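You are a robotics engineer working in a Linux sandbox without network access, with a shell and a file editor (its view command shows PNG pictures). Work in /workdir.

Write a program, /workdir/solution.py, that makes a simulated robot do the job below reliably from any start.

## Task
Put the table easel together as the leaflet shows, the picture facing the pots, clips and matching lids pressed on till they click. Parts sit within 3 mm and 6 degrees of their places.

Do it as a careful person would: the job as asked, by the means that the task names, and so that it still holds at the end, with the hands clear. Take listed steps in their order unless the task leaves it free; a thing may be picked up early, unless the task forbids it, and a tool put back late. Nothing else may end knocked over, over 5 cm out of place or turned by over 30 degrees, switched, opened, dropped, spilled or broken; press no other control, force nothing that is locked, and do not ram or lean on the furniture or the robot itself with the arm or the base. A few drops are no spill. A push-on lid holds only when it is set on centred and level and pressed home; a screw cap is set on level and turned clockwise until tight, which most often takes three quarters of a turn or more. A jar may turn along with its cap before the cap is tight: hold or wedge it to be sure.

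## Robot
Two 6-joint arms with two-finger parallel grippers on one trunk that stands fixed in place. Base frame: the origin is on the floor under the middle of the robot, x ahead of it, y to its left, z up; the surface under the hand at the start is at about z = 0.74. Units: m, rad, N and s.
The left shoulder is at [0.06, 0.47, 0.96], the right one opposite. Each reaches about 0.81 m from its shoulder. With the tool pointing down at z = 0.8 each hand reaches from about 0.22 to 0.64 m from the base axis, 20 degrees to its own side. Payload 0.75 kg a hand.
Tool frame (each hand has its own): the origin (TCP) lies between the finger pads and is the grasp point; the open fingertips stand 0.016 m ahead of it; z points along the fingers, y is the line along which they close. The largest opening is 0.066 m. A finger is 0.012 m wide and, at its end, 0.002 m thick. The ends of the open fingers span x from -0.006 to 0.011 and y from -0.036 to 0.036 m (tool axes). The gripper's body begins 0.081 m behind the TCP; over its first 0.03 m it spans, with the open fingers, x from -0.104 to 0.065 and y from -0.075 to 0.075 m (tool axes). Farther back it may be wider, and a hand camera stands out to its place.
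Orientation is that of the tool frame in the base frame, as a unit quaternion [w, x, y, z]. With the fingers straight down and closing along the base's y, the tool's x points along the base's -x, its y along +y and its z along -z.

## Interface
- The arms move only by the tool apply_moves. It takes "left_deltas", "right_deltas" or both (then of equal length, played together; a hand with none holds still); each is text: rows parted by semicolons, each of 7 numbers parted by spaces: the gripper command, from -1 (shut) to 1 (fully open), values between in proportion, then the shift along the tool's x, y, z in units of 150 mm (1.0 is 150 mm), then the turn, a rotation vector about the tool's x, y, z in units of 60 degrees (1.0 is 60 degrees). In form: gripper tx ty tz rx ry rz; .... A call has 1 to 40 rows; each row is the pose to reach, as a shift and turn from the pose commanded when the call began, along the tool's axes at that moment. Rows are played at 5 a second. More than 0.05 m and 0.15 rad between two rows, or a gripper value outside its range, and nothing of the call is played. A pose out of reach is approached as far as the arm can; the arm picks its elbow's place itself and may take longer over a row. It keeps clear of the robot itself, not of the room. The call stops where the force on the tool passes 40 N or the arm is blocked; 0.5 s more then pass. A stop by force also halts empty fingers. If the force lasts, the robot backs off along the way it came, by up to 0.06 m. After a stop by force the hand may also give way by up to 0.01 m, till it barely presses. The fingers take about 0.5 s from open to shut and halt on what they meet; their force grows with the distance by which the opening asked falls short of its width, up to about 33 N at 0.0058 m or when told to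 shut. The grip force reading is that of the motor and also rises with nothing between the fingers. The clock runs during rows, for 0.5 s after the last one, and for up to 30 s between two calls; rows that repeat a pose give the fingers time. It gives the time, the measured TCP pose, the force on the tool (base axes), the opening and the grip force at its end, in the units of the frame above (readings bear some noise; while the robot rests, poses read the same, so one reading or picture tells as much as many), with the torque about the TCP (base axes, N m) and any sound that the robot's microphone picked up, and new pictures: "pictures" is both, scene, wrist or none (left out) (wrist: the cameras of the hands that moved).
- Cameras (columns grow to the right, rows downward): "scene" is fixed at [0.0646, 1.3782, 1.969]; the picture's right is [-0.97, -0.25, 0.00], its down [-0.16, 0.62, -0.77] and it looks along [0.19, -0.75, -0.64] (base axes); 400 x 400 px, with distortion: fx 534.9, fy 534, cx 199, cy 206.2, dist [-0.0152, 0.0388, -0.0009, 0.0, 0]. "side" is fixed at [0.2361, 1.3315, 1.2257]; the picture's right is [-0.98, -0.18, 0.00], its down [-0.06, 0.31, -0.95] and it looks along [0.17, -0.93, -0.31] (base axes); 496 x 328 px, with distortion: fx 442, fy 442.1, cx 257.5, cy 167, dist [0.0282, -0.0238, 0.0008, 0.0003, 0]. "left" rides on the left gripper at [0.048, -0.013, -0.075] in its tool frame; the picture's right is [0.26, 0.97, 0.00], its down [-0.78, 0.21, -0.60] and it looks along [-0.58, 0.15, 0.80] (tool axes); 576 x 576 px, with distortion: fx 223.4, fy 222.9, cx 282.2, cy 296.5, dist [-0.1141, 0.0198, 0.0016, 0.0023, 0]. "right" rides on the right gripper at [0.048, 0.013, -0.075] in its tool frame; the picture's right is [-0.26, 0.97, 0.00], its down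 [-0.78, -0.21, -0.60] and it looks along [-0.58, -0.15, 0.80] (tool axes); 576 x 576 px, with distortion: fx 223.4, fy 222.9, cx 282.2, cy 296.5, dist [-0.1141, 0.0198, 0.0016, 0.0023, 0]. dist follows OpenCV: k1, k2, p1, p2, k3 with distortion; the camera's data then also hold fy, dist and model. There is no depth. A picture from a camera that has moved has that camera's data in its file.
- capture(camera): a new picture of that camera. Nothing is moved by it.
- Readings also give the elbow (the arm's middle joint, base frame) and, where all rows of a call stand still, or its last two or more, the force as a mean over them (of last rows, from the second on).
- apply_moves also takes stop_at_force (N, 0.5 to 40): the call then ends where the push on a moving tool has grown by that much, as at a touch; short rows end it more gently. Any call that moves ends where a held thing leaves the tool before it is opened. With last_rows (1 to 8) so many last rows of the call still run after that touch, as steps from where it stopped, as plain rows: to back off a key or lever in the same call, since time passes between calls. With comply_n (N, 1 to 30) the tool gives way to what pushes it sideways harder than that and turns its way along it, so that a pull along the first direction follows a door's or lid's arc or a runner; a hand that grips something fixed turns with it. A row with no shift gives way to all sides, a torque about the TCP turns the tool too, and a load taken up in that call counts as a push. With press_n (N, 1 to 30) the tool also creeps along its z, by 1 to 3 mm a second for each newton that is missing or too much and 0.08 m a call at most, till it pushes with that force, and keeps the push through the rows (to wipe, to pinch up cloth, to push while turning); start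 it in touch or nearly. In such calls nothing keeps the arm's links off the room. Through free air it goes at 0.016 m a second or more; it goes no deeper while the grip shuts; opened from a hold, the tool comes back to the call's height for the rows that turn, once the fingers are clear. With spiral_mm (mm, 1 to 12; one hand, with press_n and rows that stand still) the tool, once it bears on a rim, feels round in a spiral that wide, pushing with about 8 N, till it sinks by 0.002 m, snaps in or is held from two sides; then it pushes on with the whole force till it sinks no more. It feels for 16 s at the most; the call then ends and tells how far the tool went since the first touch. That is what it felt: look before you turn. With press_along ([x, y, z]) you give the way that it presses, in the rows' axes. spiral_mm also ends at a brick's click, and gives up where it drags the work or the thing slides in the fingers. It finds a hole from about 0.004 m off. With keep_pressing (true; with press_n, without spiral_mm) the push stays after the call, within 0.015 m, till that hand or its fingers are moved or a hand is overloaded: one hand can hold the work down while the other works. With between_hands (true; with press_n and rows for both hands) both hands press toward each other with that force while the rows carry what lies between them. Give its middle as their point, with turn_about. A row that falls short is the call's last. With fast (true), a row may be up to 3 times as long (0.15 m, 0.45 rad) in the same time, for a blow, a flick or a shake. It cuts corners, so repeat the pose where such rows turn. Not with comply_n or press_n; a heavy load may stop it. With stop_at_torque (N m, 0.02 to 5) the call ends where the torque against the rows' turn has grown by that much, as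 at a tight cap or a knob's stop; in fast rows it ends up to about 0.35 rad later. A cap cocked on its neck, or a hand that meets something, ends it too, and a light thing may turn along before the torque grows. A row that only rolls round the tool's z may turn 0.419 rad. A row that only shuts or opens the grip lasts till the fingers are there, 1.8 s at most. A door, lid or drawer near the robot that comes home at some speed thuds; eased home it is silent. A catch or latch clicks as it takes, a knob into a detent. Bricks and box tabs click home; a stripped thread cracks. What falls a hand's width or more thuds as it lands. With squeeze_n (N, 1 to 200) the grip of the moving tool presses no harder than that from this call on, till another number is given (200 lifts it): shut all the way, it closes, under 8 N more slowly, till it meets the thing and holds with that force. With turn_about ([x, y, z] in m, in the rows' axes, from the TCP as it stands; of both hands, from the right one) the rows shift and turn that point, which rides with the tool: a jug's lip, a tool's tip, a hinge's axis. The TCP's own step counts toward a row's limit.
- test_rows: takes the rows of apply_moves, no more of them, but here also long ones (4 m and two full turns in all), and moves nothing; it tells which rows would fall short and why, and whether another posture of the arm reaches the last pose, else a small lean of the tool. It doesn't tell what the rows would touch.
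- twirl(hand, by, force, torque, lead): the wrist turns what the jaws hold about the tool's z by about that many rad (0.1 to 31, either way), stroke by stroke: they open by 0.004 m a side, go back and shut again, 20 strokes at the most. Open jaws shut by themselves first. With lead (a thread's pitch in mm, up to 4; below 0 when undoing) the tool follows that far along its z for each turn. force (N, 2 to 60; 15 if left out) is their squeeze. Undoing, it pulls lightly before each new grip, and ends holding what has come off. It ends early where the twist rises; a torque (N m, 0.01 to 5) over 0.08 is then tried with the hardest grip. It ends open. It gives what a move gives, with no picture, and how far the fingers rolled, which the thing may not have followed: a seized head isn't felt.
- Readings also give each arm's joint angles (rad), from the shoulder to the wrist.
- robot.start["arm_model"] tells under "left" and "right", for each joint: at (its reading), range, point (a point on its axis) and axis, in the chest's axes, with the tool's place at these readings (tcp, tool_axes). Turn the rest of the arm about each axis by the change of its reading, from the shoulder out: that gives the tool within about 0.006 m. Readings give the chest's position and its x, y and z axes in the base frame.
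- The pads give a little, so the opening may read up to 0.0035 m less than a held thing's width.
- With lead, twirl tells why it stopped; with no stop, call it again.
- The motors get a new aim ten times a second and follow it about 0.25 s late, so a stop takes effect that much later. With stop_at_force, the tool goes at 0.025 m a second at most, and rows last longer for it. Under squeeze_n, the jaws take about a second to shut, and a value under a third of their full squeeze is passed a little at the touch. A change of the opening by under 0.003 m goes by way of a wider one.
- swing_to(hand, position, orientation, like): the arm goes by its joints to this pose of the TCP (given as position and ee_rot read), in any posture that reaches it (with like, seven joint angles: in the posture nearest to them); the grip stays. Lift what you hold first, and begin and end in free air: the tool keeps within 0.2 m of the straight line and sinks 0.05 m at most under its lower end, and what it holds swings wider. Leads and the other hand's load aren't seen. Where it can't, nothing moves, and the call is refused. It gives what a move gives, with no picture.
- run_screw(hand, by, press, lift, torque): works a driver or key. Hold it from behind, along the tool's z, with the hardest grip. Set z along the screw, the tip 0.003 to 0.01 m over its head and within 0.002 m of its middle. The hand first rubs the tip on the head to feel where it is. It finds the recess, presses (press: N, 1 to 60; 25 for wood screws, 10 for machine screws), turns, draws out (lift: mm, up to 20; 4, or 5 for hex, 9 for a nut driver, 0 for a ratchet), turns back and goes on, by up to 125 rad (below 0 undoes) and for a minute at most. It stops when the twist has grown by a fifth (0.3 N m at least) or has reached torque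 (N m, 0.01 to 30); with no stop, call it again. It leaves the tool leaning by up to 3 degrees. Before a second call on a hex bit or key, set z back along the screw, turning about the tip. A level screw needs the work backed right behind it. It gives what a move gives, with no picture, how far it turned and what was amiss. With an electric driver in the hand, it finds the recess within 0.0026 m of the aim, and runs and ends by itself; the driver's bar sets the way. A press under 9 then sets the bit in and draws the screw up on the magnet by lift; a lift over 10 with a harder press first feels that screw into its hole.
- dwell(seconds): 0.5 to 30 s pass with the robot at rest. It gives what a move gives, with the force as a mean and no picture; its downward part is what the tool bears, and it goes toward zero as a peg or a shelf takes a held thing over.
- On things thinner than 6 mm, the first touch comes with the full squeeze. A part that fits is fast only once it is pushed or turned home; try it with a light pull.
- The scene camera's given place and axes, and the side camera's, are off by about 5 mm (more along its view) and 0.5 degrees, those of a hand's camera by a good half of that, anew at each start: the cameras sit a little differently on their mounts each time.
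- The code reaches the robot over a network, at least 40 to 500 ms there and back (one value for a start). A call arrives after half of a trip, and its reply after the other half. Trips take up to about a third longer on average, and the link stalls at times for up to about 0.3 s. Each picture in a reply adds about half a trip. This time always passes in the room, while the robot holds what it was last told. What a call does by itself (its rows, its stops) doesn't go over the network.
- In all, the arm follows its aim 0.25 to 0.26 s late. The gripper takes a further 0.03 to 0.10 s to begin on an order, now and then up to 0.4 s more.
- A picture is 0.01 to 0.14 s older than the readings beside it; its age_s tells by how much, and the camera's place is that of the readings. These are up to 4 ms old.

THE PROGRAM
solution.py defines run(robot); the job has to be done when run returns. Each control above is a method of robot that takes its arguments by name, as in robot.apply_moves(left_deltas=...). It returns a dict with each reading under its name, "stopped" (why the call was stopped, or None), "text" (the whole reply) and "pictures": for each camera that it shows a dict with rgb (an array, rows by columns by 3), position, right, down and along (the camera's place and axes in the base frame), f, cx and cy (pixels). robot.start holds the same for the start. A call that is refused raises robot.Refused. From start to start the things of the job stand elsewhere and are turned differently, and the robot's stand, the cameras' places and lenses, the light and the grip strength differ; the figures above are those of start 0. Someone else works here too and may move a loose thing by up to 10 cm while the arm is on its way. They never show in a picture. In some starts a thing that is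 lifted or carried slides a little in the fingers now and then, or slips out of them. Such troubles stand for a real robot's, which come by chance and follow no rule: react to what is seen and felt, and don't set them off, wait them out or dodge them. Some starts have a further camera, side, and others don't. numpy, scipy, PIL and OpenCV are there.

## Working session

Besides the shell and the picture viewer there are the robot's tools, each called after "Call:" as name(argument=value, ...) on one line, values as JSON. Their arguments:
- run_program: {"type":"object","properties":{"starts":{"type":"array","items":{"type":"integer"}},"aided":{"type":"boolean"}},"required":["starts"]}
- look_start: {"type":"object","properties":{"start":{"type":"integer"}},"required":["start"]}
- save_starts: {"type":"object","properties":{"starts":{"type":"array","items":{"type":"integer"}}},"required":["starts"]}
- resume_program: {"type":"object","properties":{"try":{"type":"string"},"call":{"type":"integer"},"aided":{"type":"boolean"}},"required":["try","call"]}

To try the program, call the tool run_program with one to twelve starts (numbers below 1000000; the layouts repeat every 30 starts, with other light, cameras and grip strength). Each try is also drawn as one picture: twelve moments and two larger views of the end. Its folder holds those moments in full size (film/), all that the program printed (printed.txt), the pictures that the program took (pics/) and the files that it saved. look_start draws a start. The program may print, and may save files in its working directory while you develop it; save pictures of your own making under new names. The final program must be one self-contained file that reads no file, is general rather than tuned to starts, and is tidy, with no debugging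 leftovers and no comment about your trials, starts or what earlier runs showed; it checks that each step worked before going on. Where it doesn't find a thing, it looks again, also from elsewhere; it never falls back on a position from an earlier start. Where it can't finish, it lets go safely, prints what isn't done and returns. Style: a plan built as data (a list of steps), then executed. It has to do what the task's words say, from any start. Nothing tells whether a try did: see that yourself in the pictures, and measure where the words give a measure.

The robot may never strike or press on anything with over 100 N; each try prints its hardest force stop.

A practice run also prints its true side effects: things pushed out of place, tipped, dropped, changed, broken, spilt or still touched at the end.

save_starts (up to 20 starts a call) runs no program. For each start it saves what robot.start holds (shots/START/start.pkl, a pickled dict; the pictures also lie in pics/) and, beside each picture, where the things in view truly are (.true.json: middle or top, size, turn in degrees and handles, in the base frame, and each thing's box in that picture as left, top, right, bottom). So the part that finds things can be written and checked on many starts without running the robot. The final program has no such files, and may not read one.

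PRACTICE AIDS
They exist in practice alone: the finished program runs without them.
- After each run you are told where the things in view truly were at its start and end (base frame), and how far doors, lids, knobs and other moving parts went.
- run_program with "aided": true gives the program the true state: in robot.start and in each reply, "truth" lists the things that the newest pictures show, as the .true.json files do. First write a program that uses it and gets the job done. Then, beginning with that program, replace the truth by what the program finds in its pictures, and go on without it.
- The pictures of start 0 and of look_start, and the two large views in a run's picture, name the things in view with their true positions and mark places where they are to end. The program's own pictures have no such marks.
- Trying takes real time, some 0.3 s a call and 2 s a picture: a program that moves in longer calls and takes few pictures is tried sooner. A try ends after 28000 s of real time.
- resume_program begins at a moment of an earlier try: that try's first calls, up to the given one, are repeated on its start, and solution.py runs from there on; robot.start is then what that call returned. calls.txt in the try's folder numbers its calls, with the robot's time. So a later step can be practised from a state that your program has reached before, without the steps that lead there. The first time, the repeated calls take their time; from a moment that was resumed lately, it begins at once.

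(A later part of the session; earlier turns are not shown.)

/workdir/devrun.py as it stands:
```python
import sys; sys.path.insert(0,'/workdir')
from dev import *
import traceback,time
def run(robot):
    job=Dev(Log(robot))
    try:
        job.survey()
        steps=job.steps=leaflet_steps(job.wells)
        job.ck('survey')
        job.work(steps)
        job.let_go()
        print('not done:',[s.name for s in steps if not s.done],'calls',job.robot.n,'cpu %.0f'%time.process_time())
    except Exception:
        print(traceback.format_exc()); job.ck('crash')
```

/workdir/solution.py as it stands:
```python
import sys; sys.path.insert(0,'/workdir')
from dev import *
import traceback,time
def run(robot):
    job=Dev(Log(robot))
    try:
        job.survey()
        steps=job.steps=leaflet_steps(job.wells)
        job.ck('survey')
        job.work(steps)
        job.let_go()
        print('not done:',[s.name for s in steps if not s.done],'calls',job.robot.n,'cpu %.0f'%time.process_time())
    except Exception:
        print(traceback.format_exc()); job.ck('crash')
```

View /workdir/v/a.png

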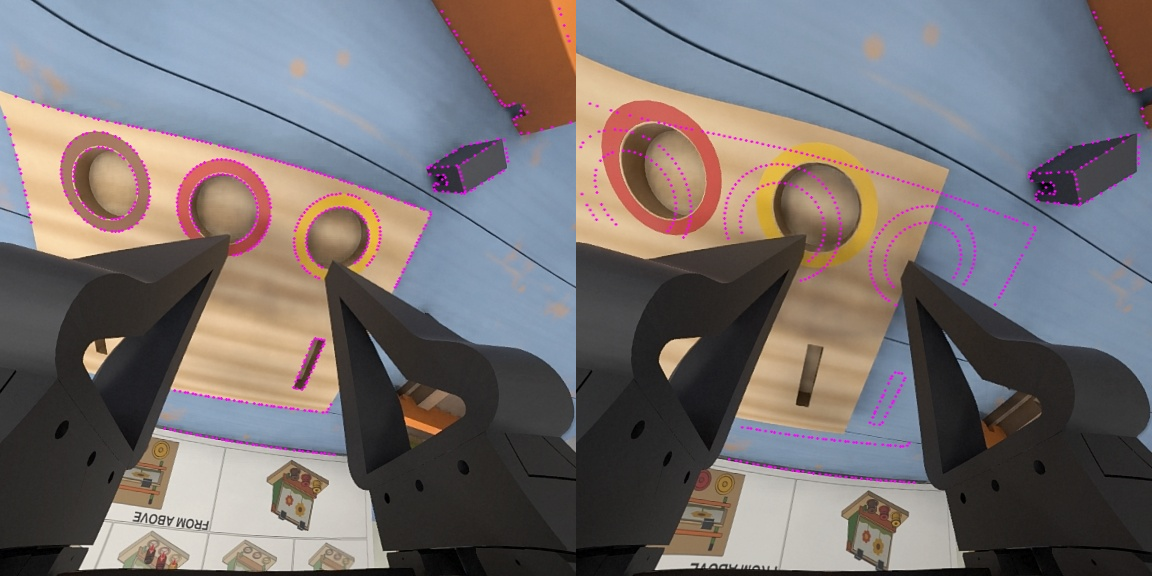

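Call:
run_program(starts=[1,5,9,25])

```text
start 1: the program ran to its end; ended at 813 s after 433 calls; force stops 0; side effects: none; picture: runs/030_start1/film.png
truly, at the start (base frame, m): easel base middle [0.511, 0.129, 0.75], turned -7.0 degrees; green easel side middle [0.676, -0.102, 0.833], turned -83.0 degrees; green easel side middle [0.685, -0.172, 0.833], turned -83.0 degrees; orange cross rail middle [0.52, 0.433, 0.771], turned -90.0 degrees; orange cross rail middle [0.468, 0.433, 0.771], turned -90.0 degrees; picture board middle [0.572, 0.433, 0.828], turned -90.0 degrees; yellow paint pot middle [0.426, -0.071, 0.762], turned 140.0 degrees; red paint pot middle [0.538, -0.035, 0.762], turned -142.0 degrees; brown paint pot middle [0.389, -0.205, 0.762], turned -90.0 degrees; black picture clip middle [0.652, 0.279, 0.755], turned 6.0 degrees; black picture clip middle [0.34, 0.345, 0.755], turned -109.0 degrees; yellow pot lid middle [0.355, -0.033, 0.746], turned 86.0 degrees; red pot lid middle [0.456, -0.211, 0.746], turned 125.0 degrees; brown pot lid middle [0.496, -0.326, 0.746], turned -82.0 degrees; slotted rest middle [0.52, 0.433, 0.753], turned -90.0 degrees; slotted block middle [0.692, -0.136, 0.755], turned -83.0 degrees
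truly, at the end (base frame, m): easel base middle [0.454, 0.091, 0.75], turned -26.0 degrees; green easel side middle [0.548, 0.078, 0.823], turned -26.0 degrees; green easel side middle [0.386, 0.157, 0.823], turned -26.0 degrees; orange cross rail middle [0.448, 0.08, 0.779], turned 154.0 degrees; orange cross rail middle [0.48, 0.145, 0.895], turned 154.0 degrees; picture board middle [0.462, 0.106, 0.855], turned -26.0 degrees; yellow paint pot middle [0.357, 0.064, 0.768], turned -105.0 degrees; red paint pot middle [0.425, 0.031, 0.768], turned -149.0 degrees; brown paint pot middle [0.492, -0.002, 0.768], turned 149.0 degrees; black picture clip middle [0.525, 0.098, 0.92], turned -27.0 degrees; black picture clip middle [0.417, 0.151, 0.92], turned 154.0 degrees; yellow pot lid middle [0.357, 0.064, 0.789], turned -105.0 degrees; red pot lid middle [0.425, 0.031, 0.789], turned -171.0 degrees; brown pot lid middle [0.492, -0.002, 0.789], turned -34.0 degrees; slotted rest middle [0.526, 0.426, 0.753], turned -92.0 degrees
 [[-4.4, 0.5, 19.9]] [ 0.2 -5.2  0.1] [-6.1  8.7  3.4] []
    close  [[-5.0, -0.4, 14.4]] [-0.1 -5.1  0.2] [ 2.8 -3.4  4.6] []
   #371 apply_moves stopped: None ['heard: snap']
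    in     [[0.6, 0.3, 2.5]] [-0.  -0.4 -0. ] [-10.6  14.4   5.8] []
    look   [[0.3, 0.4, 2.3]] [-0.1 -0.9 -0. ] [-10.6  14.4   5.8] [0.91 0.47 0.75]
    down   [[-0.1, 0.4, 2.0]] [-0.1 -0.2 -0. ] [ 5.6 -7.7 13.7] []
    ease   [[0.1, 0.2, 2.4]] [ 0.   0.1 -0. ] [-12.1  17.5   2.6] []
    left [ 0.6 -0.  -1.5 -0.7  1.1 -0. ] [ 0.5  0.1  0.1 -0.1  0.3 -0. ] [0.92 0.37 0.87]
red lid
  leg red lid [ 0.45 -0.21  0.74] right [0. 0. 8.] lean 15 variant 10 [0.42 0.03 0.78] True None
  #382 confirm red lid True [ -0.9   0.3  -0.6 |  0.5   0.4  -0.0]
  #384 confirm red lid True [ -0.3   0.1   0.5 |  0.0   0.1   0.0]
    look   [[-1.6, -0.3, 24.2]] [ 0.1  2.6 -0. ] [-12.5 -19.6   2.1] [0.9  0.55 0.71]
    line   [[-3.9, -0.1, 22.9]] [-0. -5. -0.] [-18.2 -23.9   0.3] []
    close  [[-5.4, 0.6, 18.4]] [ 0.  -5.2 -0.1] [-17.9 -24.9   1.8] []
    close  [[-5.2, 0.5, 13.1]] [ 0.  -4.8 -0. ] [21.8 28.6 -4.3] []
   #398 apply_moves stopped: None ['heard: snap']
    in     [[0.5, -1.1, 1.5]] [-0.1  0.1  0.1] [17.3 22.5 -2.8] []
    look   [[1.6, -0.4, -0.0]] [ 0.2 -1.7  0.1] [17.3 22.5 -2.8] [0.89 0.   0.63]
    down   [[-0.9, -0.8, -0.4]] [ 0.2  0.1 -0.1] [10.  14.2 10.7] []
    ease   [[-0.5, -0.9, 0.1]] [ 0.   0.2 -0. ] [15.3 22.7 -3.9] []
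    left [ 0.  -0.1 -0.1  0.7  2.   0. ] [ 0.2  0.4  0.6  0.5  0.  -0. ] [0.91 0.   0.74]
brown lid
  leg brown lid [ 0.49 -0.33  0.74] right [0. 0. 9.] lean 20 variant 13 [ 0.49 -0.01  0.78] True None
  #408 confirm brown lid True [  0.5   0.2  -0.3 |  0.2   0.0   0.1]
  #410 confirm brown lid True [ -0.3   0.1   0.2 |  0.0  -0.1  -0.0]
    look   [[0.1, -1.0, 22.3]] [ 0.2 -0.7  0.1] [-18.6 -19.4   1.8] [0.92 0.67 0.74]
    line   [[-3.7, -0.6, 22.4]] [ 0.2 -5.2 -0.2] [-21.5 -22.3  -0.1] []
    close  [[-5.9, -0.2, 19.3]] [ 0.  -4.9  0. ] [6.1 7.8 4.6] []
    close  [[-2.9, -0.8, 10.3]] [-0.2 -5.6 -0.1] [-3.8 -3.4 -6.3] []
   #423 apply_moves stopped: None ['heard: snap']
    in     [[0.6, 0.3, 1.2]] [-0.2 -0.1  0.2] [21.6 23.  -1.9] []
    look   [[1.0, 0.3, 1.3]] [-0.2 -0.   0.2] [21.6 23.  -1.9] [0.93 0.53 0.65]
    down   [[-0.4, 0.6, 1.0]] [-0.1  0.2 -0. ] [2.8 2.6 8.4] []
    ease   [[-0.4, 0.7, 1.1]] [0.  0.2 0. ] [-3.4 -3.3  1.2] []
    left [ 0.8  0.8  1.5 -1.6  1.7  0. ] [ 0.3  1.   0.1 -0.6 -0.2  0. ] [0.91 0.   0.74]
not done: [] calls 433 cpu 98

start 5: the program ran to its end; ended at 734 s after 409 calls; force stops 0; side effects: none; picture: runs/030_start5/film.png
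truly, at the start (base frame, m): easel base middle [0.37, 0.073, 0.75], turned -102.0 degrees; green easel side middle [0.442, -0.203, 0.833], turned -89.0 degrees; green easel side middle [0.444, -0.273, 0.833], turned -89.0 degrees; orange cross rail middle [0.354, 0.383, 0.757], turned 97.0 degrees; orange cross rail middle [0.613, 0.156, 0.757], turned 88.0 degrees; picture board middle [0.511, 0.368, 0.828], turned -75.0 degrees; yellow paint pot middle [0.552, 0.057, 0.762], turned -102.0 degrees; red paint pot middle [0.31, -0.13, 0.762], turned -25.0 degrees; brown paint pot middle [0.244, -0.147, 0.762], turned -77.0 degrees; black picture clip middle [0.294, 0.276, 0.755], turned -42.0 degrees; black picture clip middle [0.259, 0.409, 0.755], turned 54.0 degrees; yellow pot lid middle [0.363, -0.358, 0.746], turned 120.0 degrees; red pot lid middle [0.394, -0.471, 0.746], turned -138.0 degrees; brown pot lid middle [0.275, -0.23, 0.746], turned -124.0 degrees; slotted rest middle [0.461, 0.354, 0.753], turned -75.0 degrees; slotted block middle [0.454, -0.237, 0.755], turned -89.0 degrees
truly, at the end (base frame, m): easel base middle [0.371, 0.028, 0.75], turned -44.0 degrees; green easel side middle [0.327, 0.112, 0.823], turned -44.0 degrees; green easel side middle [0.456, -0.014, 0.823], turned -44.0 degrees; orange cross rail middle [0.412, 0.07, 0.895], turned 136.0 degrees; orange cross rail middle [0.361, 0.018, 0.779], turned 136.0 degrees; picture board middle [0.382, 0.04, 0.855], turned -44.0 degrees; yellow paint pot middle [0.27, 0.032, 0.768], turned 12.0 degrees; red paint pot middle [0.325, -0.02, 0.768], turned -174.0 degrees; brown paint pot middle [0.378, -0.072, 0.768], turned 132.0 degrees; black picture clip middle [0.353, 0.097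, 0.92], turned -45.0 degrees; black picture clip middle [0.439, 0.013, 0.92], turned 135.0 degrees; yellow pot lid middle [0.27, 0.032, 0.789], turned 14.0 degrees; red pot lid middle [0.394, -0.471, 0.746], turned -138.0 degrees; brown pot lid middle [0.275, -0.23, 0.746], turned -124.0 degrees; slotted rest middle [0.46, 0.354, 0.753], turned -75.0 degrees; slotted block middle [0.453, -0.238, 0.755], turned -89.0 degrees
brown pot True [  0.5  -0.4  -0.7 |  0.0   0.9   0.0]
  #322 confirm brown pot True [ -0.2   0.1   0.4 |  0.4   0.3  -0.0]
    look   [[-2.9, -0.4, 30.2]] [-0.3  0.6 -0.2] [-12.2 -15.2   0.8] [0.91 0.67]
    line   [[-1.0, 0.1, 28.8]] [-0.   0.   0.2] [2.8 1.8 3.9] []
    close  [[0.1, 0.6, 22.9]] [ 0.  -0.2  0.1] [2.7 2.2 4.8] []
    close  [[-0.0, 0.3, 18.7]] [0.1 0.2 0. ] [1.8 3.  4.2] []
    in     [[1.9, 0.3, 4.1]] [-0.  -0.2 -0. ] [-6.6 -9.   4.4] []
    look   [[0.7, 0.2, 3.3]] [ 0.1  0.3 -0.1] [-6.6 -9.   4.4] [0.91 0.65]
    down   [[-0.0, -0.2, -0.2]] [0.  0.2 0. ] [1.7 3.6 8. ] []
    ease   [[-0.5, -0.4, -0.2]] [0. 0. 0.] [-13.8 -17.1   4.2] []
    left [ 0.1  1.  -1.2  0.6 -0.5  0. ] [0.93 0.76]
yellow lid
the yellow lid is nowhere to be seen
yellow lid
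  leg yellow lid [ 0.36 -0.36  0.74] right [0. 0. 8.] lean 0 variant 14 [0.27 0.03 0.78] True None
  #380 confirm yellow lid True [  0.6  -0.5  -0.5 |  0.4  -0.7   0.0]
  #382 confirm yellow lid True [ -0.4  -0.0   1.0 |  0.0   0.5   0.0]
    look   [[1.7, -1.0, 23.8]] [-0.2 -1.2 -0.3] [-10.3 -21.    0.3] [0.61 0.47 0.78]
    line   [[-4.7, 0.4, 21.5]] [ 0.1 -5.   0.1] [ 9.8 22.8 -3.6] []
    close  [[-6.0, -0.0, 18.0]] [ 0.  -4.9  0.1] [-3.3 -5.9  3.8] []
    close  [[-4.2, -0.8, 15.5]] [-0.2 -5.4 -0.3] [-2.4 -6.3  3.9] []
   #395 apply_moves stopped: None ['heard: snap']
    in     [[1.8, -0.4, 1.7]] [-0.3 -0.1  0.4] [ -7.9 -19.7   5.2] []
    look   [[1.5, -0.5, 1.1]] [-0.5 -0.2  0.3] [ -7.9 -19.7   5.2] [0.63 0.   0.76]
    down   [[1.4, -0.4, 1.4]] [-0.2 -0.1  0.1] [0.6 1.8 9.4] []
    ease   [[-0.1, 0.3, 1.8]] [-0.   0.2  0.1] [ -7.6 -17.9   4.5] []
    left [-0.1 -0.4 -0.3 -0.9  0.3 -0. ] [ 0.1 -0.3  0.8  0.3 -0.3  0. ] [0.63 0.   0.69]
red lid
no hand can bring the red lid there
  base [0.37 0.03] -45 -> [0.37 0.03] -45 []
red lid
no hand can bring the red lid there
  base [0.37 0.03] -45 -> [0.37 0.03] -45 []
red lid
no hand can bring the red lid there
  base [0.37 0.03] -45 -> [0.37 0.03] -45 []
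red lid
no hand can bring the red lid there
  base [0.37 0.03] -45 -> [0.37 0.03] -45 []
red lid
no hand can bring the red lid there
  base [0.37 0.03] -45 -> [0.37 0.03] -45 []
red lid
no hand can bring the red lid there
  base [0.37 0.03] -45 -> [0.37 0.03] -45 []
red lid
no hand can bring the red lid there
  base [0.37 0.03] -45 -> [0.37 0.03] -45 []
red lid
no hand can bring the red lid there
  base [0.37 0.03] -45 -> [0.37 0.03] -45 []
not done: ['red lid', 'brown lid'] calls 409 cpu 176

start 9: the program ran to its end; ended at 301 s after 171 calls; force stops 0; side effects: none; picture: runs/030_start9/film.png
truly, at the start (base frame, m): easel base middle [0.49, 0.068, 0.75], turned -92.0 degrees; green easel side middle [0.495, -0.194, 0.833], turned -89.0 degrees; green easel side middle [0.496, -0.264, 0.833], turned -89.0 degrees; orange cross rail middle [0.58, 0.332, 0.757], turned 93.0 degrees; orange cross rail middle [0.342, 0.237, 0.757], turned -178.0 degrees; picture board middle [0.491, 0.356, 0.828], turned -91.0 degrees; yellow paint pot middle [0.342, -0.187, 0.762], turned 105.0 degrees; red paint pot middle [0.4, -0.114, 0.762], turned 42.0 degrees; brown paint pot middle [0.712, -0.231, 0.762], turned -128.0 degrees; black picture clip middle [0.302, 0.305, 0.755], turned -55.0 degrees; black picture clip middle [0.317, 0.076, 0.755], turned 92.0 degrees; yellow pot lid middle [0.262, -0.194, 0.746], turned 99.0 degrees; red pot lid middle [0.287, -0.028, 0.746], turned 168.0 degrees; brown pot lid middle [0.515, -0.365, 0.746], turned 29.0 degrees; slotted rest middle [0.439, 0.357, 0.753], turned -91.0 degrees; slotted block middle [0.507, -0.228, 0.755], turned -89.0 degrees
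truly, at the end (base frame, m): easel base middle [0.434, 0.064, 0.75], turned -23.0 degrees; green easel side middle [0.363, 0.126, 0.823], turned -24.0 degrees; green easel side middle [0.528, 0.055, 0.823], turned -23.0 degrees; orange cross rail middle [0.429, 0.051, 0.779], turned -23.0 degrees; orange cross rail middle [0.458, 0.118, 0.895], turned 157.0 degrees; picture board middle [0.491, 0.356, 0.828], turned -91.0 degrees; yellow paint pot middle [0.342, -0.187, 0.762], turned 105.0 degrees; red paint pot middle [0.4, -0.114, 0.762], turned 42.0 degrees; brown paint pot middle [0.712, -0.231, 0.762], turned -128.0 degrees; black picture clip middle [0.302, 0.305, 0.755], turned -55.0 degrees; black picture clip middle [0.239, 0.121, 0.755], turned 178.0 degrees; yellow pot lid middle [0.262, -0.194, 0.746], turned 99.0 degrees; red pot lid middle [0.287, -0.028, 0.746], turned 168.0 degrees; brown pot lid middle [0.515, -0.365, 0.746], turned 29.0 degrees; slotted rest middle [0.439, 0.357, 0.753], turned -91.0 degrees; slotted block middle [0.507, -0.228, 0.755], turned -89.0 degrees
3  -0.5   0.2 | -1.5   0.2  -0.1]
    look   [[3.9, 0.4, 39.2], [3.9, 0.4, 41.1]] [ 0.3 -0.6  0. ] [-15.  14.  -3.] [0.92 0.9  0.94 0.91]
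    line   [[1.3, -0.9, 37.2], [1.3, -0.3, 37.5]] [-0.2 -0.1  0.2] [ 16.3 -16.5   1.7] []
    close  [[0.5, -0.2, 31.7], [0.5, -0.0, 32.0]] [-0.  -0.1  0.1] [ 9.6 -8.9  4.3] []
    close  [[0.9, -0.3, 28.3], [0.9, -0.1, 28.9]] [-0.  -0.2  0.1] [ 2.1 -3.5  5.7] []
    in     [[0.0, 0.0, 11.7], [0.0, 0.2, 11.2]] [0.  0.2 0.1] [ 3.4 -2.   6.7] []
    look   [[-1.0, -0.2, 11.4], [-1.0, -0.1, 10.4]] [-0.1  0.3  0. ] [ 3.4 -2.   6.7] [0.92 0.89 0.94 0.92]
    down   [[0.8, 0.1, -0.6], [0.8, 0.8, 0.2]] [-0.1 -0.3  0.2] [ 9.2 -9.  13.3] []
    ease   [[1.1, 0.1, -0.8], [1.1, 0.8, 0.3]] [-0.  -0.4  0.2] [ 5.  -4.5 11.8] []
    left [ 0.2 -0.2 -0.7 -0.3 -0.4 -0.1] [ 0.4  0.9  0.3  0.1 -0.3 -0.1] [ 0.3  0.2  0.1  0.2 -0.3  0.2] [0.93 0.87 0.92 0.95]
lower rail
  leg rail [0.58 0.33 0.74] left [ 0.  0. 20.] lean 10 variant 1 [0.43 0.05 0.76] True None
  #138 confirm rail True [  0.1  -0.4  -0.7 | -0.7   0.0  -0.1]
  #140 confirm rail True [ -0.2  -0.4   0.1 |  0.2   0.6  -0.0]
    look   [[-1.1, -0.8, 36.8], [-1.1, -0.4, 35.0]] [0.1 0.6 0.1] [ 2.8 -3.7  4.9] [0.89 0.79 0.83 0.91]
    line   [[0.9, -2.8, 32.7], [0.9, -2.1, 33.7]] [-0.3 -0.3  0.2] [-11.1  15.2   1.4] []
    close  [[-0.1, -0.1, 30.3], [-0.1, -0.5, 29.5]] [ 0.2  0.2 -0.1] [ 4.5 -4.7  4.2] []
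    close  [[1.0, -0.8, 24.1], [1.0, -0.2, 25.4]] [-0.1 -0.4  0.2] [-12.9  18.9   1.6] []
    in     [[-0.2, 0.7, 11.9], [-0.2, 0.2, 11.5]] [ 0.1  0.1 -0.1] [ 4.  -6.1  6.4] []
    look   [[0.3, 1.5, 11.4], [0.3, 0.9, 11.5]] [-0.  -0.  -0.2] [ 4.  -6.1  6.4] [0.87 0.81 0.78 0.94]
    down   [[-2.2, -0.7, 9.4], [-2.2, -0.7, 7.5]] [0.  0.6 0. ] [-1.9 -0.3 16.7] []
    ease   [[-1.5, -0.9, 8.8], [-1.5, -0.9, 8.6]] [-0.2  0.1  0. ] [-8.4 14.6  2.8] []
    left [ 0.4  0.2  0.5  0.2 -0.  -0.2] [ 0.6  0.2 -0.1 -0.2 -0.2  0.4] [ 0.9  0.7  6.8  2.9 -4.1 -0.2] [0.9  0.82 0.86 0.51]
the lower rail is not quite in its place
lower rail
the lower rail cannot be set right
lower rail
the lower rail cannot be set right
lower rail
the lower rail cannot be set right
lower rail
the lower rail cannot be set right
lower rail
the lower rail cannot be set right
lower rail
the lower rail cannot be set right
lower rail
the lower rail cannot be set right
not done: ['lower rail', 'picture', 'left clip', 'right clip', 'yellow pot', 'red pot', 'brown pot', 'yellow lid', 'red lid', 'brown lid'] calls 171 cpu 50

start 25: the program ran to its end; ended at 794 s after 434 calls; force stops 0; side effects: none; picture: runs/030_start25/film.png
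truly, at the start (base frame, m): easel base middle [0.461, 0.061, 0.75], turned -83.0 degrees; green easel side middle [0.543, -0.238, 0.833], turned -102.0 degrees; green easel side middle [0.528, -0.307, 0.833], turned -102.0 degrees; orange cross rail middle [0.521, 0.356, 0.771], turned -100.0 degrees; orange cross rail middle [0.239, 0.116, 0.757], turned 77.0 degrees; picture board middle [0.572, 0.347, 0.828], turned -100.0 degrees; yellow paint pot middle [0.323, -0.421, 0.762], turned 144.0 degrees; red paint pot middle [0.296, -0.264, 0.762], turned 153.0 degrees; brown paint pot middle [0.27, -0.049, 0.762], turned -158.0 degrees; black picture clip middle [0.309, 0.185, 0.755], turned -34.0 degrees; black picture clip middle [0.43, 0.24, 0.755], turned -172.0 degrees; yellow pot lid middle [0.369, -0.297, 0.746], turned 14.0 degrees; red pot lid middle [0.432, -0.398, 0.746], turned -9.0 degrees; brown pot lid middle [0.326, -0.13, 0.746], turned 136.0 degrees; slotted rest middle [0.521, 0.356, 0.753], turned -100.0 degrees; slotted block middle [0.546, -0.275, 0.755], turned -102.0 degrees
truly, at the end (base frame, m): easel base middle [0.424, 0.037, 0.75], turned -25.0 degrees; green easel side middle [0.518, 0.025, 0.823], turned -25.0 degrees; green easel side middle [0.355, 0.102, 0.823], turned -25.0 degrees; orange cross rail middle [0.418, 0.025, 0.779], turned 155.0 degrees; orange cross rail middle [0.449, 0.091, 0.895], turned -25.0 degrees; picture board middle [0.431, 0.052, 0.855], turned -25.0 degrees; yellow paint pot middle [0.328, 0.009, 0.768], turned 126.0 degrees; red paint pot middle [0.396, -0.023, 0.768], turned 59.0 degrees; brown paint pot middle [0.464, -0.055, 0.768], turned 57.0 degrees; black picture clip middle [0.494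, 0.045, 0.92], turned -25.0 degrees; black picture clip middle [0.386, 0.096, 0.92], turned 155.0 degrees; yellow pot lid middle [0.328, 0.009, 0.789], turned 138.0 degrees; red pot lid middle [0.396, -0.023, 0.789], turned 85.0 degrees; brown pot lid middle [0.464, -0.055, 0.789], turned 159.0 degrees; slotted rest middle [0.537, 0.351, 0.753], turned -100.0 degrees; slotted block middle [0.546, -0.275, 0.755], turned -102.0 degrees
4, 18.0]] [ 0.1 -5.1 -0.1] [2.  5.  4.6] []
    close  [[-6.6, 0.7, 11.4]] [ 0.3 -4.7 -0.1] [ -8.9 -14.7   2.8] []
   #373 apply_moves stopped: None ['heard: snap']
    in     [[0.6, 0.1, 1.5]] [ 0.3  0.1 -0. ] [-10.6 -19.3   6.9] []
    look   [[0.6, -0.4, 1.6]] [-0.3  0.6 -0.1] [-10.6 -19.3   6.9] [0.93 0.   0.72]
    down   [[0.2, -0.2, 2.1]] [ 0.2  0.3 -0.1] [ 2.4  5.4 11.6] []
    ease   [[0.1, -0.2, 2.4]] [-0.  -0.   0.1] [12.8 21.1 -6.4] []
    left [ 0.2  0.4 -0.9  0.4 -0.1  0. ] [ 0.6  0.3  0.5  0.4 -0.2  0. ] [0.93 0.   0.77]
red lid
  leg red lid [ 0.43 -0.4   0.74] right [0. 0. 8.] lean 0 variant 18 [ 0.4  -0.02  0.78] True None
  #383 confirm red lid True [ -1.6   0.1   0.3 |  0.2   0.5  -0.0]
  #385 confirm red lid True [  0.1   0.0   0.8 |  0.0   0.1   0.0]
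    look   [[0.2, 1.2, 24.3]] [ 0.  -0.1 -0.1] [-14.3 -17.7   0.6] [0.91 0.8  0.81]
    line   [[-4.5, -0.4, 25.8]] [-0.1 -4.9 -0. ] [15.5 21.2 -3.3] []
    close  [[-5.4, -0.9, 17.6]] [-0.3 -4.7  0. ] [ 0.1 -0.7  3.7] []
    close  [[-5.4, -0.8, 14.0]] [-0.1 -5.   0. ] [11.6 15.3 -1.5] []
   #398 apply_moves stopped: None ['heard: snap']
    in     [[0.2, -0.1, 1.8]] [-0.1 -0.3  0.1] [-15.2 -18.7   6. ] []
    look   [[-0.2, -0.0, 1.8]] [-0.4  0.   0.1] [-15.2 -18.7   6. ] [0.9  0.36 0.73]
    down   [[-0.1, -0.3, 1.8]] [-0.1  0.1  0.1] [ 3.4  6.  12.4] []
    ease   [[-0.1, -0.4, 1.8]] [0.  0.  0.1] [11.9 15.   5.9] []
    left [ 3.7  1.3  0.   0.1  3.7 -0. ] [ 0.8  0.9  0.1 -0.1 -0.3  0. ] [0.94 0.   0.72]
brown lid
  leg brown lid [ 0.33 -0.13  0.74] right [0. 0. 8.] lean 5 variant 12 [ 0.46 -0.05  0.78] True None
  #409 confirm brown lid True [  0.2   0.2   0.3 |  0.3  -0.1  -0.1]
  #411 confirm brown lid True [ -0.3   0.1  -0.5 | -0.0   0.1  -0.0]
    look   [[-2.5, -1.5, 21.6]] [ 0.4 -2.1 -0.2] [-16.6 -18.   -0.2] [0.95 0.65 0.8 ]
    line   [[-4.9, -1.0, 22.1]] [ 0.1 -5.1  0.2] [-20.1 -20.5   0.2] []
    close  [[-4.2, -0.2, 17.6]] [-0.  -5.2  0. ] [19.4 18.7 -1.1] []
    close  [[-4.4, -0.3, 13.0]] [ 0.1 -5.2  0. ] [-12.5 -11.2   2.3] []
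    in     [[-0.1, 0.0, 1.7]] [0.1 0.  0. ] [17.3 17.7 -1.8] []
    look   [[-1.0, 0.2, 1.9]] [-0.1  0.9  0.2] [17.3 17.7 -1.8] [0.94 0.   0.74]
   #427 apply_moves stopped: None ['heard: snap']
    down   [[0.1, -0.5, 1.4]] [-0.1 -0.  -0. ] [-17.3 -15.7   7.4] []
    ease   [[-0.1, -0.4, 1.5]] [-0.1 -0.   0.1] [-13.  -10.3   3. ] []
    left [ 0.1  0.6 -0.5  0.3  0.5 -0. ] [0.2 0.5 0.4 0.1 0.1 0. ] [0.95 0.   0.83]
not done: [] calls 434 cpu 95
```

```bash
cd /workdir
ls runs/030_start9 | tr '\n' ' '; echo; ls runs | tail -5; for k in 1 5 9 25; do echo == $k; grep -v 'confirm.*True\|^    \(look\|line\|close\|in \|down\|ease\|push\)' runs/030_start$k/printed.txt | cut -c1-190 | head -64 | grep -v heard; done | head -150
```

```text
calls.txt ck_034_survey.pkl ck_071_hover.pkl ck_086_left_side.pkl ck_097_hover.pkl ck_111_right_side.pkl ck_122_hover.pkl ck_136_top_rail.pkl ck_148_hover.pkl ck_162_trouble.pkl ck_164_trouble.pkl ck_166_trouble.pkl ck_167_trouble.pkl ck_168_trouble.pkl ck_169_trouble.pkl cmp_059.pkl cmp_073.pkl cmp_079.pkl cmp_086.pkl cmp_099.pkl cmp_105.pkl cmp_111.pkl cmp_124.pkl cmp_130.pkl cmp_136.pkl cmp_150.pkl cmp_156.pkl cmp_162.pkl film film.png o_036.jpg o_038.jpg o_049.jpg o_051.jpg o_053.jpg o_059.jpg o_061.jpg o_063.jpg o_073.jpg o_079.jpg o_086.jpg o_088.jpg o_090.jpg o_099.jpg o_105.jpg o_111.jpg o_113.jpg o_115.jpg o_124.jpg o_130.jpg o_136.jpg o_138.jpg o_140.jpg o_150.jpg o_156.jpg o_162.jpg pics printed.txt solution.py 
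029_start9
030_start1
030_start25
030_start5
030_start9
== 1
  base [0.51 0.13] -7 -> [0.45 0.09] -27 ['red pot']
  leg red pot [ 0.54 -0.04  0.74] right [ 0.  0. 25.] lean 30 variant 15 [ 0.49 -0.13  0.74] True None
  base [0.45 0.09] -26 -> [0.45 0.09] -26 []
left side
  leg side [ 0.68 -0.18  0.76] right [  0.  14. 120.] lean 50 variant 0 [0.38 0.15 0.75] True None
    left [ 0.3  0.5  0.4  0.1  0.1 -0.3] [0.91 0.88]
right side
  leg side [ 0.67 -0.11  0.76] right [  0.  14. 120.] lean 60 variant 0 [0.55 0.07 0.75] True None
    left [-0.1  0.   0.6  0.1 -0.  -0.1] [0.88 0.78]
top rail
  leg rail [0.47 0.43 0.75] left [ 0.  0. 20.] lean 10 variant 0 [0.48 0.14 0.88] True None
    left [-0.3  0.5 -0.3 -0.2 -0.3 -0.2] [ 0.   0.1  0.4 -0.  -0.3 -0.3] [ 0.3  0.7  0.2  0.4 -0.1  0.1] [0.91 0.8  0.9  0.87]
lower rail
  leg rail [0.52 0.43 0.75] left [ 0.  0. 20.] lean 0 variant 5 [0.45 0.08 0.76] True None
    left [ 0.6  0.5 -0.4 -0.5 -0.1 -0.2] [ 1.   0.3 -1.  -0.4 -0.3 -0.2] [ 0.2  1.2  0.1  1.   0.1 -0. ] [0.89 0.77 0.76 0.82]
picture
  leg picture [0.57 0.43 0.75] left [  0.   0. 132.] lean 10 variant 0 [0.45 0.09 0.78] True None
    left [0.1 0.2 0.4 0.1 0.1 0.3] [ 0.9  1.   0.1 -0.  -0.4 -0.3] [ 0.5  0.3 -0.7  0.3  0.   0.2] [0.84 0.74 0.73 0.87]
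left clip
  leg clip [0.34 0.34 0.74] left [ 0.  0. 20.] lean 0 variant 0 [0.41 0.14 0.91] True None
    left [ 0.9 -0.9  0.1 -0.2 -0.2  0.1] [ 0.6 -0.4  0.1  0.1 -0.1  0.2] [0.92 0.88 0.86]
right clip
  leg clip [0.65 0.27 0.74] left [ 0.  0. 20.] lean 30 variant 1 [0.52 0.09 0.91] True None
  #216 confirm clip False [  0.0   0.0   0.0 |  0.0   0.0   0.0]
the clip is not in its place
right clip
  leg clip [0.63 0.37 0.74] left [ 0.  0. 20.] lean 30 variant 0 [0.52 0.09 0.91] True None
    left [ 0.4 -0.2  0.2  0.   0.1  0.2] [ 0.6  0.4 -0.   0.6 -0.1 -0.3] [0.91 0.77 0.79]
yellow pot
  leg yellow pot [ 0.42 -0.07  0.74] right [ 0.  0. 25.] lean 10 variant 9 [0.36 0.06 0.75] True None
    left [-0.1  0.5 -1.1  1.6  0.2  0. ] [0.9  0.72]
red pot
  leg red pot [ 0.49 -0.13  0.74] right [ 0.  0. 25.] lean 15 variant 0 [0.42 0.03 0.75] True None
    left [-0.3  0.2  0.7  1.1  1.6 -0. ] [0.92 0.7 ]
brown pot
  leg brown pot [ 0.39 -0.21  0.74] right [ 0.  0. 25.] lean 20 variant 0 [ 0.49 -0.01  0.75] True None
    left [-0.9 -0.1 -0.9 -0.2  0.2  0. ] [0.93 0.66]
yellow lid
  leg yellow lid [ 0.35 -0.04  0.74] left [0. 0. 8.] lean 5 variant 10 [0.35 0.06 0.78] True None
    left [ 0.6 -0.  -1.5 -0.7  1.1 -0. ] [ 0.5  0.1  0.1 -0.1  0.3 -0. ] [0.92 0.37 0.87]
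red lid
  leg red lid [ 0.45 -0.21  0.74] right [0. 0. 8.] lean 15 variant 10 [0.42 0.03 0.78] True None
    left [ 0.  -0.1 -0.1  0.7  2.   0. ] [ 0.2  0.4  0.6  0.5  0.  -0. ] [0.91 0.   0.74]
brown lid
  leg brown lid [ 0.49 -0.33  0.74] right [0. 0. 9.] lean 20 variant 13 [ 0.49 -0.01  0.78] True None
    left [ 0.8  0.8  1.5 -1.6  1.7  0. ] [ 0.3  1.   0.1 -0.6 -0.2  0. ] [0.91 0.   0.74]
not done: [] calls 433 cpu 98
== 5
  base [0.37 0.07] -102 -> [0.37 0.03] -42 []
  base [0.37 0.03] -45 -> [0.37 0.03] -45 []
left side
  leg side [ 0.44 -0.21  0.76] right [ 0. 14. 50.] lean 40 variant 0 [0.33 0.11 0.75] True None
    left [-0.3  0.7  0.1  0.1 -0.1 -0.3] [0.93 0.89]
right side
  leg side [ 0.44 -0.28  0.76] right [ 0. 14. 75.] lean 20 variant 0 [ 0.46 -0.02  0.75] True None
    left [ 0.5  0.2  0.1  0.  -0.  -0.3] [0.94 0.87]
top rail
  leg rail [0.36 0.38 0.74] left [40.  0. 20.] lean 0 variant 0 [0.42 0.07 0.88] True None
    left [-0.3  0.1  0.1 -0.1 -0.2 -0.1] [ 0.5  0.8  0.5  0.1 -0.4 -0.4] [-0.6  0.1  0.7  0.2 -0.2  0.1] [0.95 0.85 0.89 0.92]
lower rail
  leg rail [0.62 0.15 0.74] left [ 0.  0. 20.] lean 10 variant 5 [0.37 0.02 0.76] True None
    left [-0.4 -0.2 -0.1 -0.4  0.   0.1] [ 0.1  0.3 -0.1 -0.2 -0.  -0.1] [-0.3  0.5 -0.1  0.2 -0.1  0.1] [0.91 0.79 0.87 0.95]
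picture
  leg picture [0.52 0.37 0.75] left [  0.   0. 132.] lean 10 variant 0 [0.37 0.02 0.78] True None
    left [-0.4  0.1  0.2  0.1  0.   0. ] [-0.2  0.7  0.4  0.3 -0.1  0.3] [-0.7 -1.  -0.6  0.1 -0.  -0.1] [0.88 0.8  0.83 0.89]
left clip
  leg clip [0.3  0.28 0.74] left [ 0.  0. 20.] lean 0 variant 1 [0.35 0.09 0.91] True None
    left [-0.2 -0.9  0.4  0.  -0.1  0.3] [-0.5 -1.2  0.3 -0.3 -0.2 -0.6] [0.93 0.91 0.88]
right clip
  leg clip [0.27 0.41 0.74] left [ 0.  0. 20.] lean 20 variant 0 [0.44 0.01 0.91] True None
    left [ 0.1 -3.8  1.1 -1.2  0.1  0. ] [-0.  -0.8  0.2 -0.7  0.2 -0.6] [0.92 0.82 0.85]
yellow pot
  leg yellow pot [0.56 0.05 0.74] left [ 0.  0. 25.] lean 25 variant 8 [0.27 0.03 0.75] True None
    left [ 0.3 -0.2 -0.9 -1.7 -0.2 -0. ] [0.89 0.79]
red pot
  leg red pot [ 0.31 -0.13  0.74] right [ 0.  0. 25.] lean 0 variant 0 [ 0.33 -0.02  0.75] True None
the base or the red pot cannot be made out
not found: yellow lid
red pot
  leg red pot [ 0.33 -0.02  0.83] right [ 0.  0. 25.] lean 0 variant 0 [ 0.33 -0.02  0.75] True None
    left [ 0.5  1.4 -0.7  0.9 -0.4  0. ] [0.68 0.76]
brown pot
  leg brown pot [ 0.25 -0.15  0.74] right [ 0.  0. 25.] lean 0 variant 0 [ 0.38 -0.07  0.75] True None
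    left [ 0.1  1.  -1.2  0.6 -0.5  0. ] [0.93 0.76]
yellow lid
the yellow lid is nowhere to be seen
yellow lid
  leg yellow lid [ 0.36 -0.36  0.74] right [0. 0. 8.] lean 0 variant 14 [0.27 0.03 0.78] True None
    left [-0.1 -0.4 -0.3 -0.9  0.3 -0. ] [ 0.1 -0.3  0.8  0.3 -0.3  0. ] [0.63 0.   0.69]
red lid
no hand can bring the red lid there
  base [0.37 0.03] -45 -> [0.37 0.03] -45 []
red lid
no hand can bring the red lid there
  base [0.37 0.03] -45 -> [0.37 0.03] -45 []
red lid
no hand can bring the red lid there
  base [0.37 0.03] -45 -> [0.37 0.03] -45 []
red lid
no hand can bring the red lid there
  base [0.37 0.03] -45 -> [0.37 0.03] -45 []
red lid
no hand can bring the red lid there
  base [0.37 0.03] -45 -> [0.37 0.03] -45 []
red lid
no hand can bring the red lid there
  base [0.37 0.03] -45 -> [0.37 0.03] -45 []
red lid
no hand can bring the red lid there
== 9
  base [0.49 0.07] -92 -> [0.43 0.07] -22 ['clip']
  leg clip [0.32 0.08 0.74] left [ 0.  0. 20.] lean 0 variant 0 [0.24 0.12 0.74] True None
  base [0.43 0.07] -24 -> [0.43 0.07] -24 []
left side
  leg side [ 0.5  -0.19  0.76] right [ 0. 14. 50.] lean 40 variant 0 [0.36 0.13 0.75] True None
    left [ 0.4  0.5  0.2 -0.1 -0.  -0. ] [0.92 0.88]
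right side
  leg side [ 0.5  -0.26  0.76] right [ 0. 14. 75.] lean 50 variant 0 [0.53 0.06 0.75] True None
    left [ 0.3  0.1  0.5 -0.3 -0.2  0.2] [0.92 0.89]
top rail
  leg rail [0.34 0.24 0.74] left [ 0.  0. 20.] lean 10 variant 0 [0.46 0.12 0.88] True None
    left [ 0.2 -0.2 -0.7 -0.3 -0.4 -0.1] [ 0.4  0.9  0.3  0.1 -0.3 -0.1] [ 0.3  0.2  0.1  0.2 -0.3  0.2] [0.93 0.87 0.92 0.95]
lower rail
  leg rail [0.58 0.33 0.74] left [ 0.  0. 20.] lean 10 variant 1 [0.43 0.05 0.76] True None
    left [ 0.4  0.2  0.5  0.2 -0.  -0.2] [ 0.6  0.2 -0.1 -0.2 -0.2  0.4] [ 0.9  0.7  6.8  2.9 -4.1 -0.2] [0.9  0.82 0.86 0.51]
the lower rail is not quite in its place
lower rail
the lower rail cannot be set right
lower rail
the lower rail cannot be set right
lower rail
the lower rail cannot be set right
lower rail
the lower rail cannot be set right
lower rail
the lower rail cannot be set right
lower rail
the lower rail cannot be set right
lower rail
the lower rail cannot be set right
not done: ['lower rail', 'picture', 'left clip', 'right clip', 'yellow pot', 'red pot', 'brown pot', 'yellow lid', 'red lid', 'brown lid'] calls 171 cpu 50
== 25
  base [0.46 0.06] -83 -> [0.42 0.04] -23 []
  base [0.42 0.04] -25 -> [0.42 0.04] -25 []
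left side
  leg side [ 0.53 -0.31  0.76] right [ 0. 13. 50.] lean 30 variant 0 [0.35 0.1  0.75] True None
    left [ 0.1  0.3  0.5  0.1 -0.  -0.2] [0.93 0.91]
right side
  leg side [ 0.54 -0.24  0.76] right [ 0. 14. 50.] lean 40 variant 0 [0.52 0.03 0.75] True None
```

View /workdir/runs/030_start1/film.png

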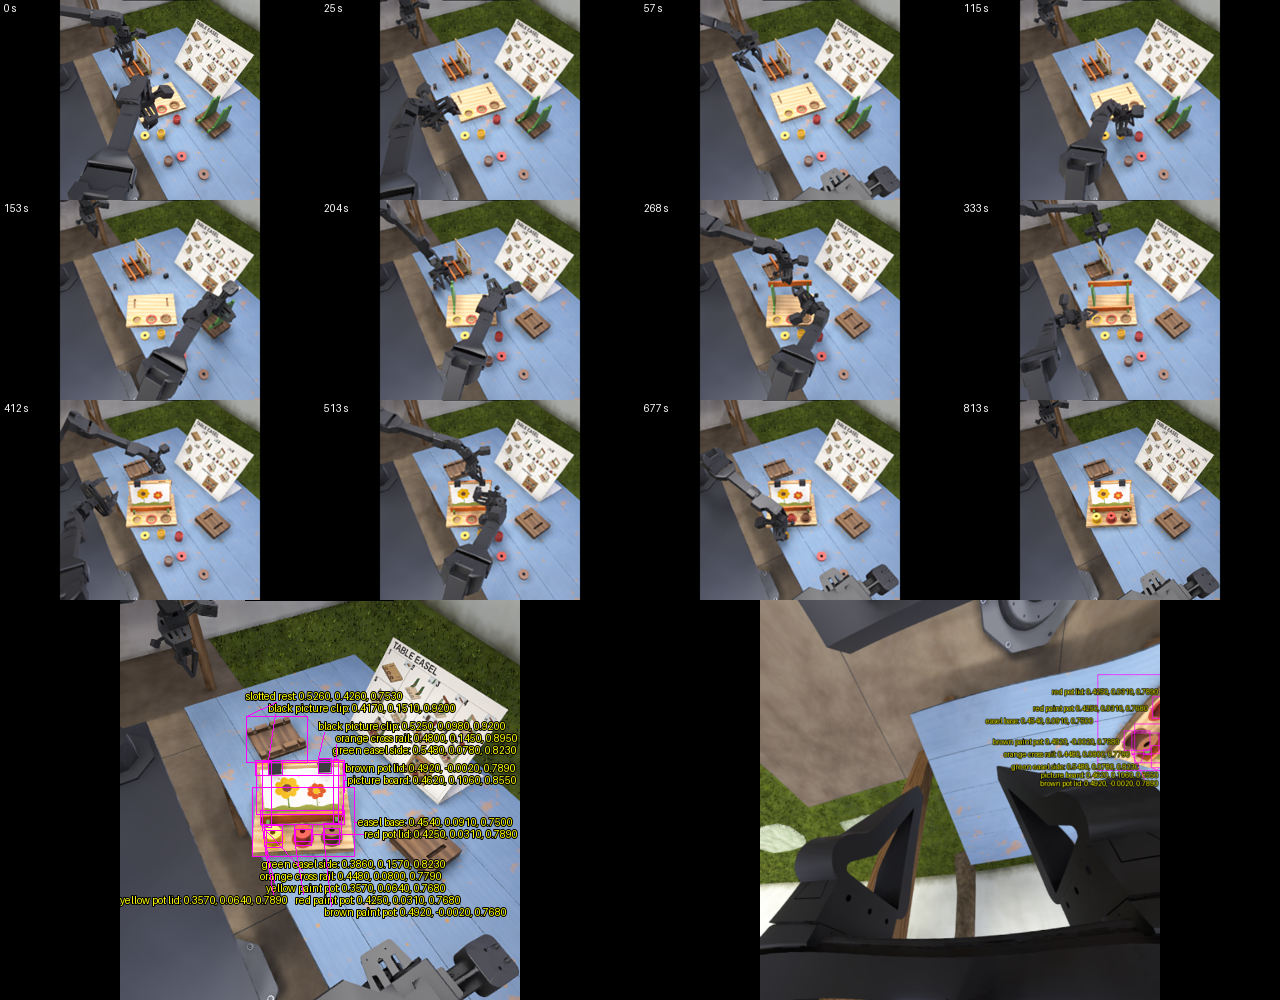

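```bash
cd /workdir && grep -n -B8 -A3 'cannot be made' runs/030_start5/printed.txt | cut -c1-170; ls runs/030_start5 | grep 'trouble\|o_2[5-9]' | tr '\n' ' '; grep -il 'place\|goal\|target' shots/0/pics/*.true.json start0/pics/*.json | head; python3 - <<'EOF'
import cv2,numpy as np,glob
fs=sorted(glob.glob('/workdir/runs/030_start5/o_2[6-9]*.jpg'))
print(fs)
EOF
```

```text
116-  #256 confirm red pot True [ -0.3   0.0  -0.3 |  0.1   0.3  -0.0]
117-    look   [[-2.9, -0.3, 29.3]] [0.1 0.2 0. ] [ -9.8 -17.8   0.9] [0.64 0.65]
118-    line   [[0.4, -0.4, 26.1]] [-0.1 -0.3  0.1] [12.  19.6 -4.7] []
119-    close  [[-0.3, 0.1, 25.4]] [0.1 0.2 0.1] [2.5 5.2 4.5] []
120-    close  [[-1.3, -0.3, 17.9]] [-0.2  0.2 -0.3] [2.4 2.4 5. ] []
121-    in     [[1.4, 1.3, 2.7]] [ 0.3 -0.4  0.1] [-1.7 -2.1  3.9] []
122-    look   [[0.7, 0.6, 1.9]] [-0.1 -0.5  0.1] [-1.7 -2.1  3.9] [0.59 0.63]
123-    look   [[0.8, 0.5, 1.6]] [-0.2 -0.6  0.1] [-1.7 -2.1  3.9] [0.59 0.65]
124:the base or the red pot cannot be made out
125-not found: yellow lid
126-red pot
127-  leg red pot [ 0.33 -0.02  0.83] right [ 0.  0. 25.] lean 0 variant 0 [ 0.33 -0.02  0.75] True None
ck_275_trouble.pkl ck_343_trouble.pkl ck_403_trouble.pkl ck_405_trouble.pkl ck_406_trouble.pkl ck_407_trouble.pkl o_251.jpg o_254.jpg o_256.jpg o_265.jpg o_271.jpg o_274.jpg ['/workdir/runs/030_start5/o_265.jpg', '/workdir/runs/030_start5/o_271.jpg', '/workdir/runs/030_start5/o_274.jpg']
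```

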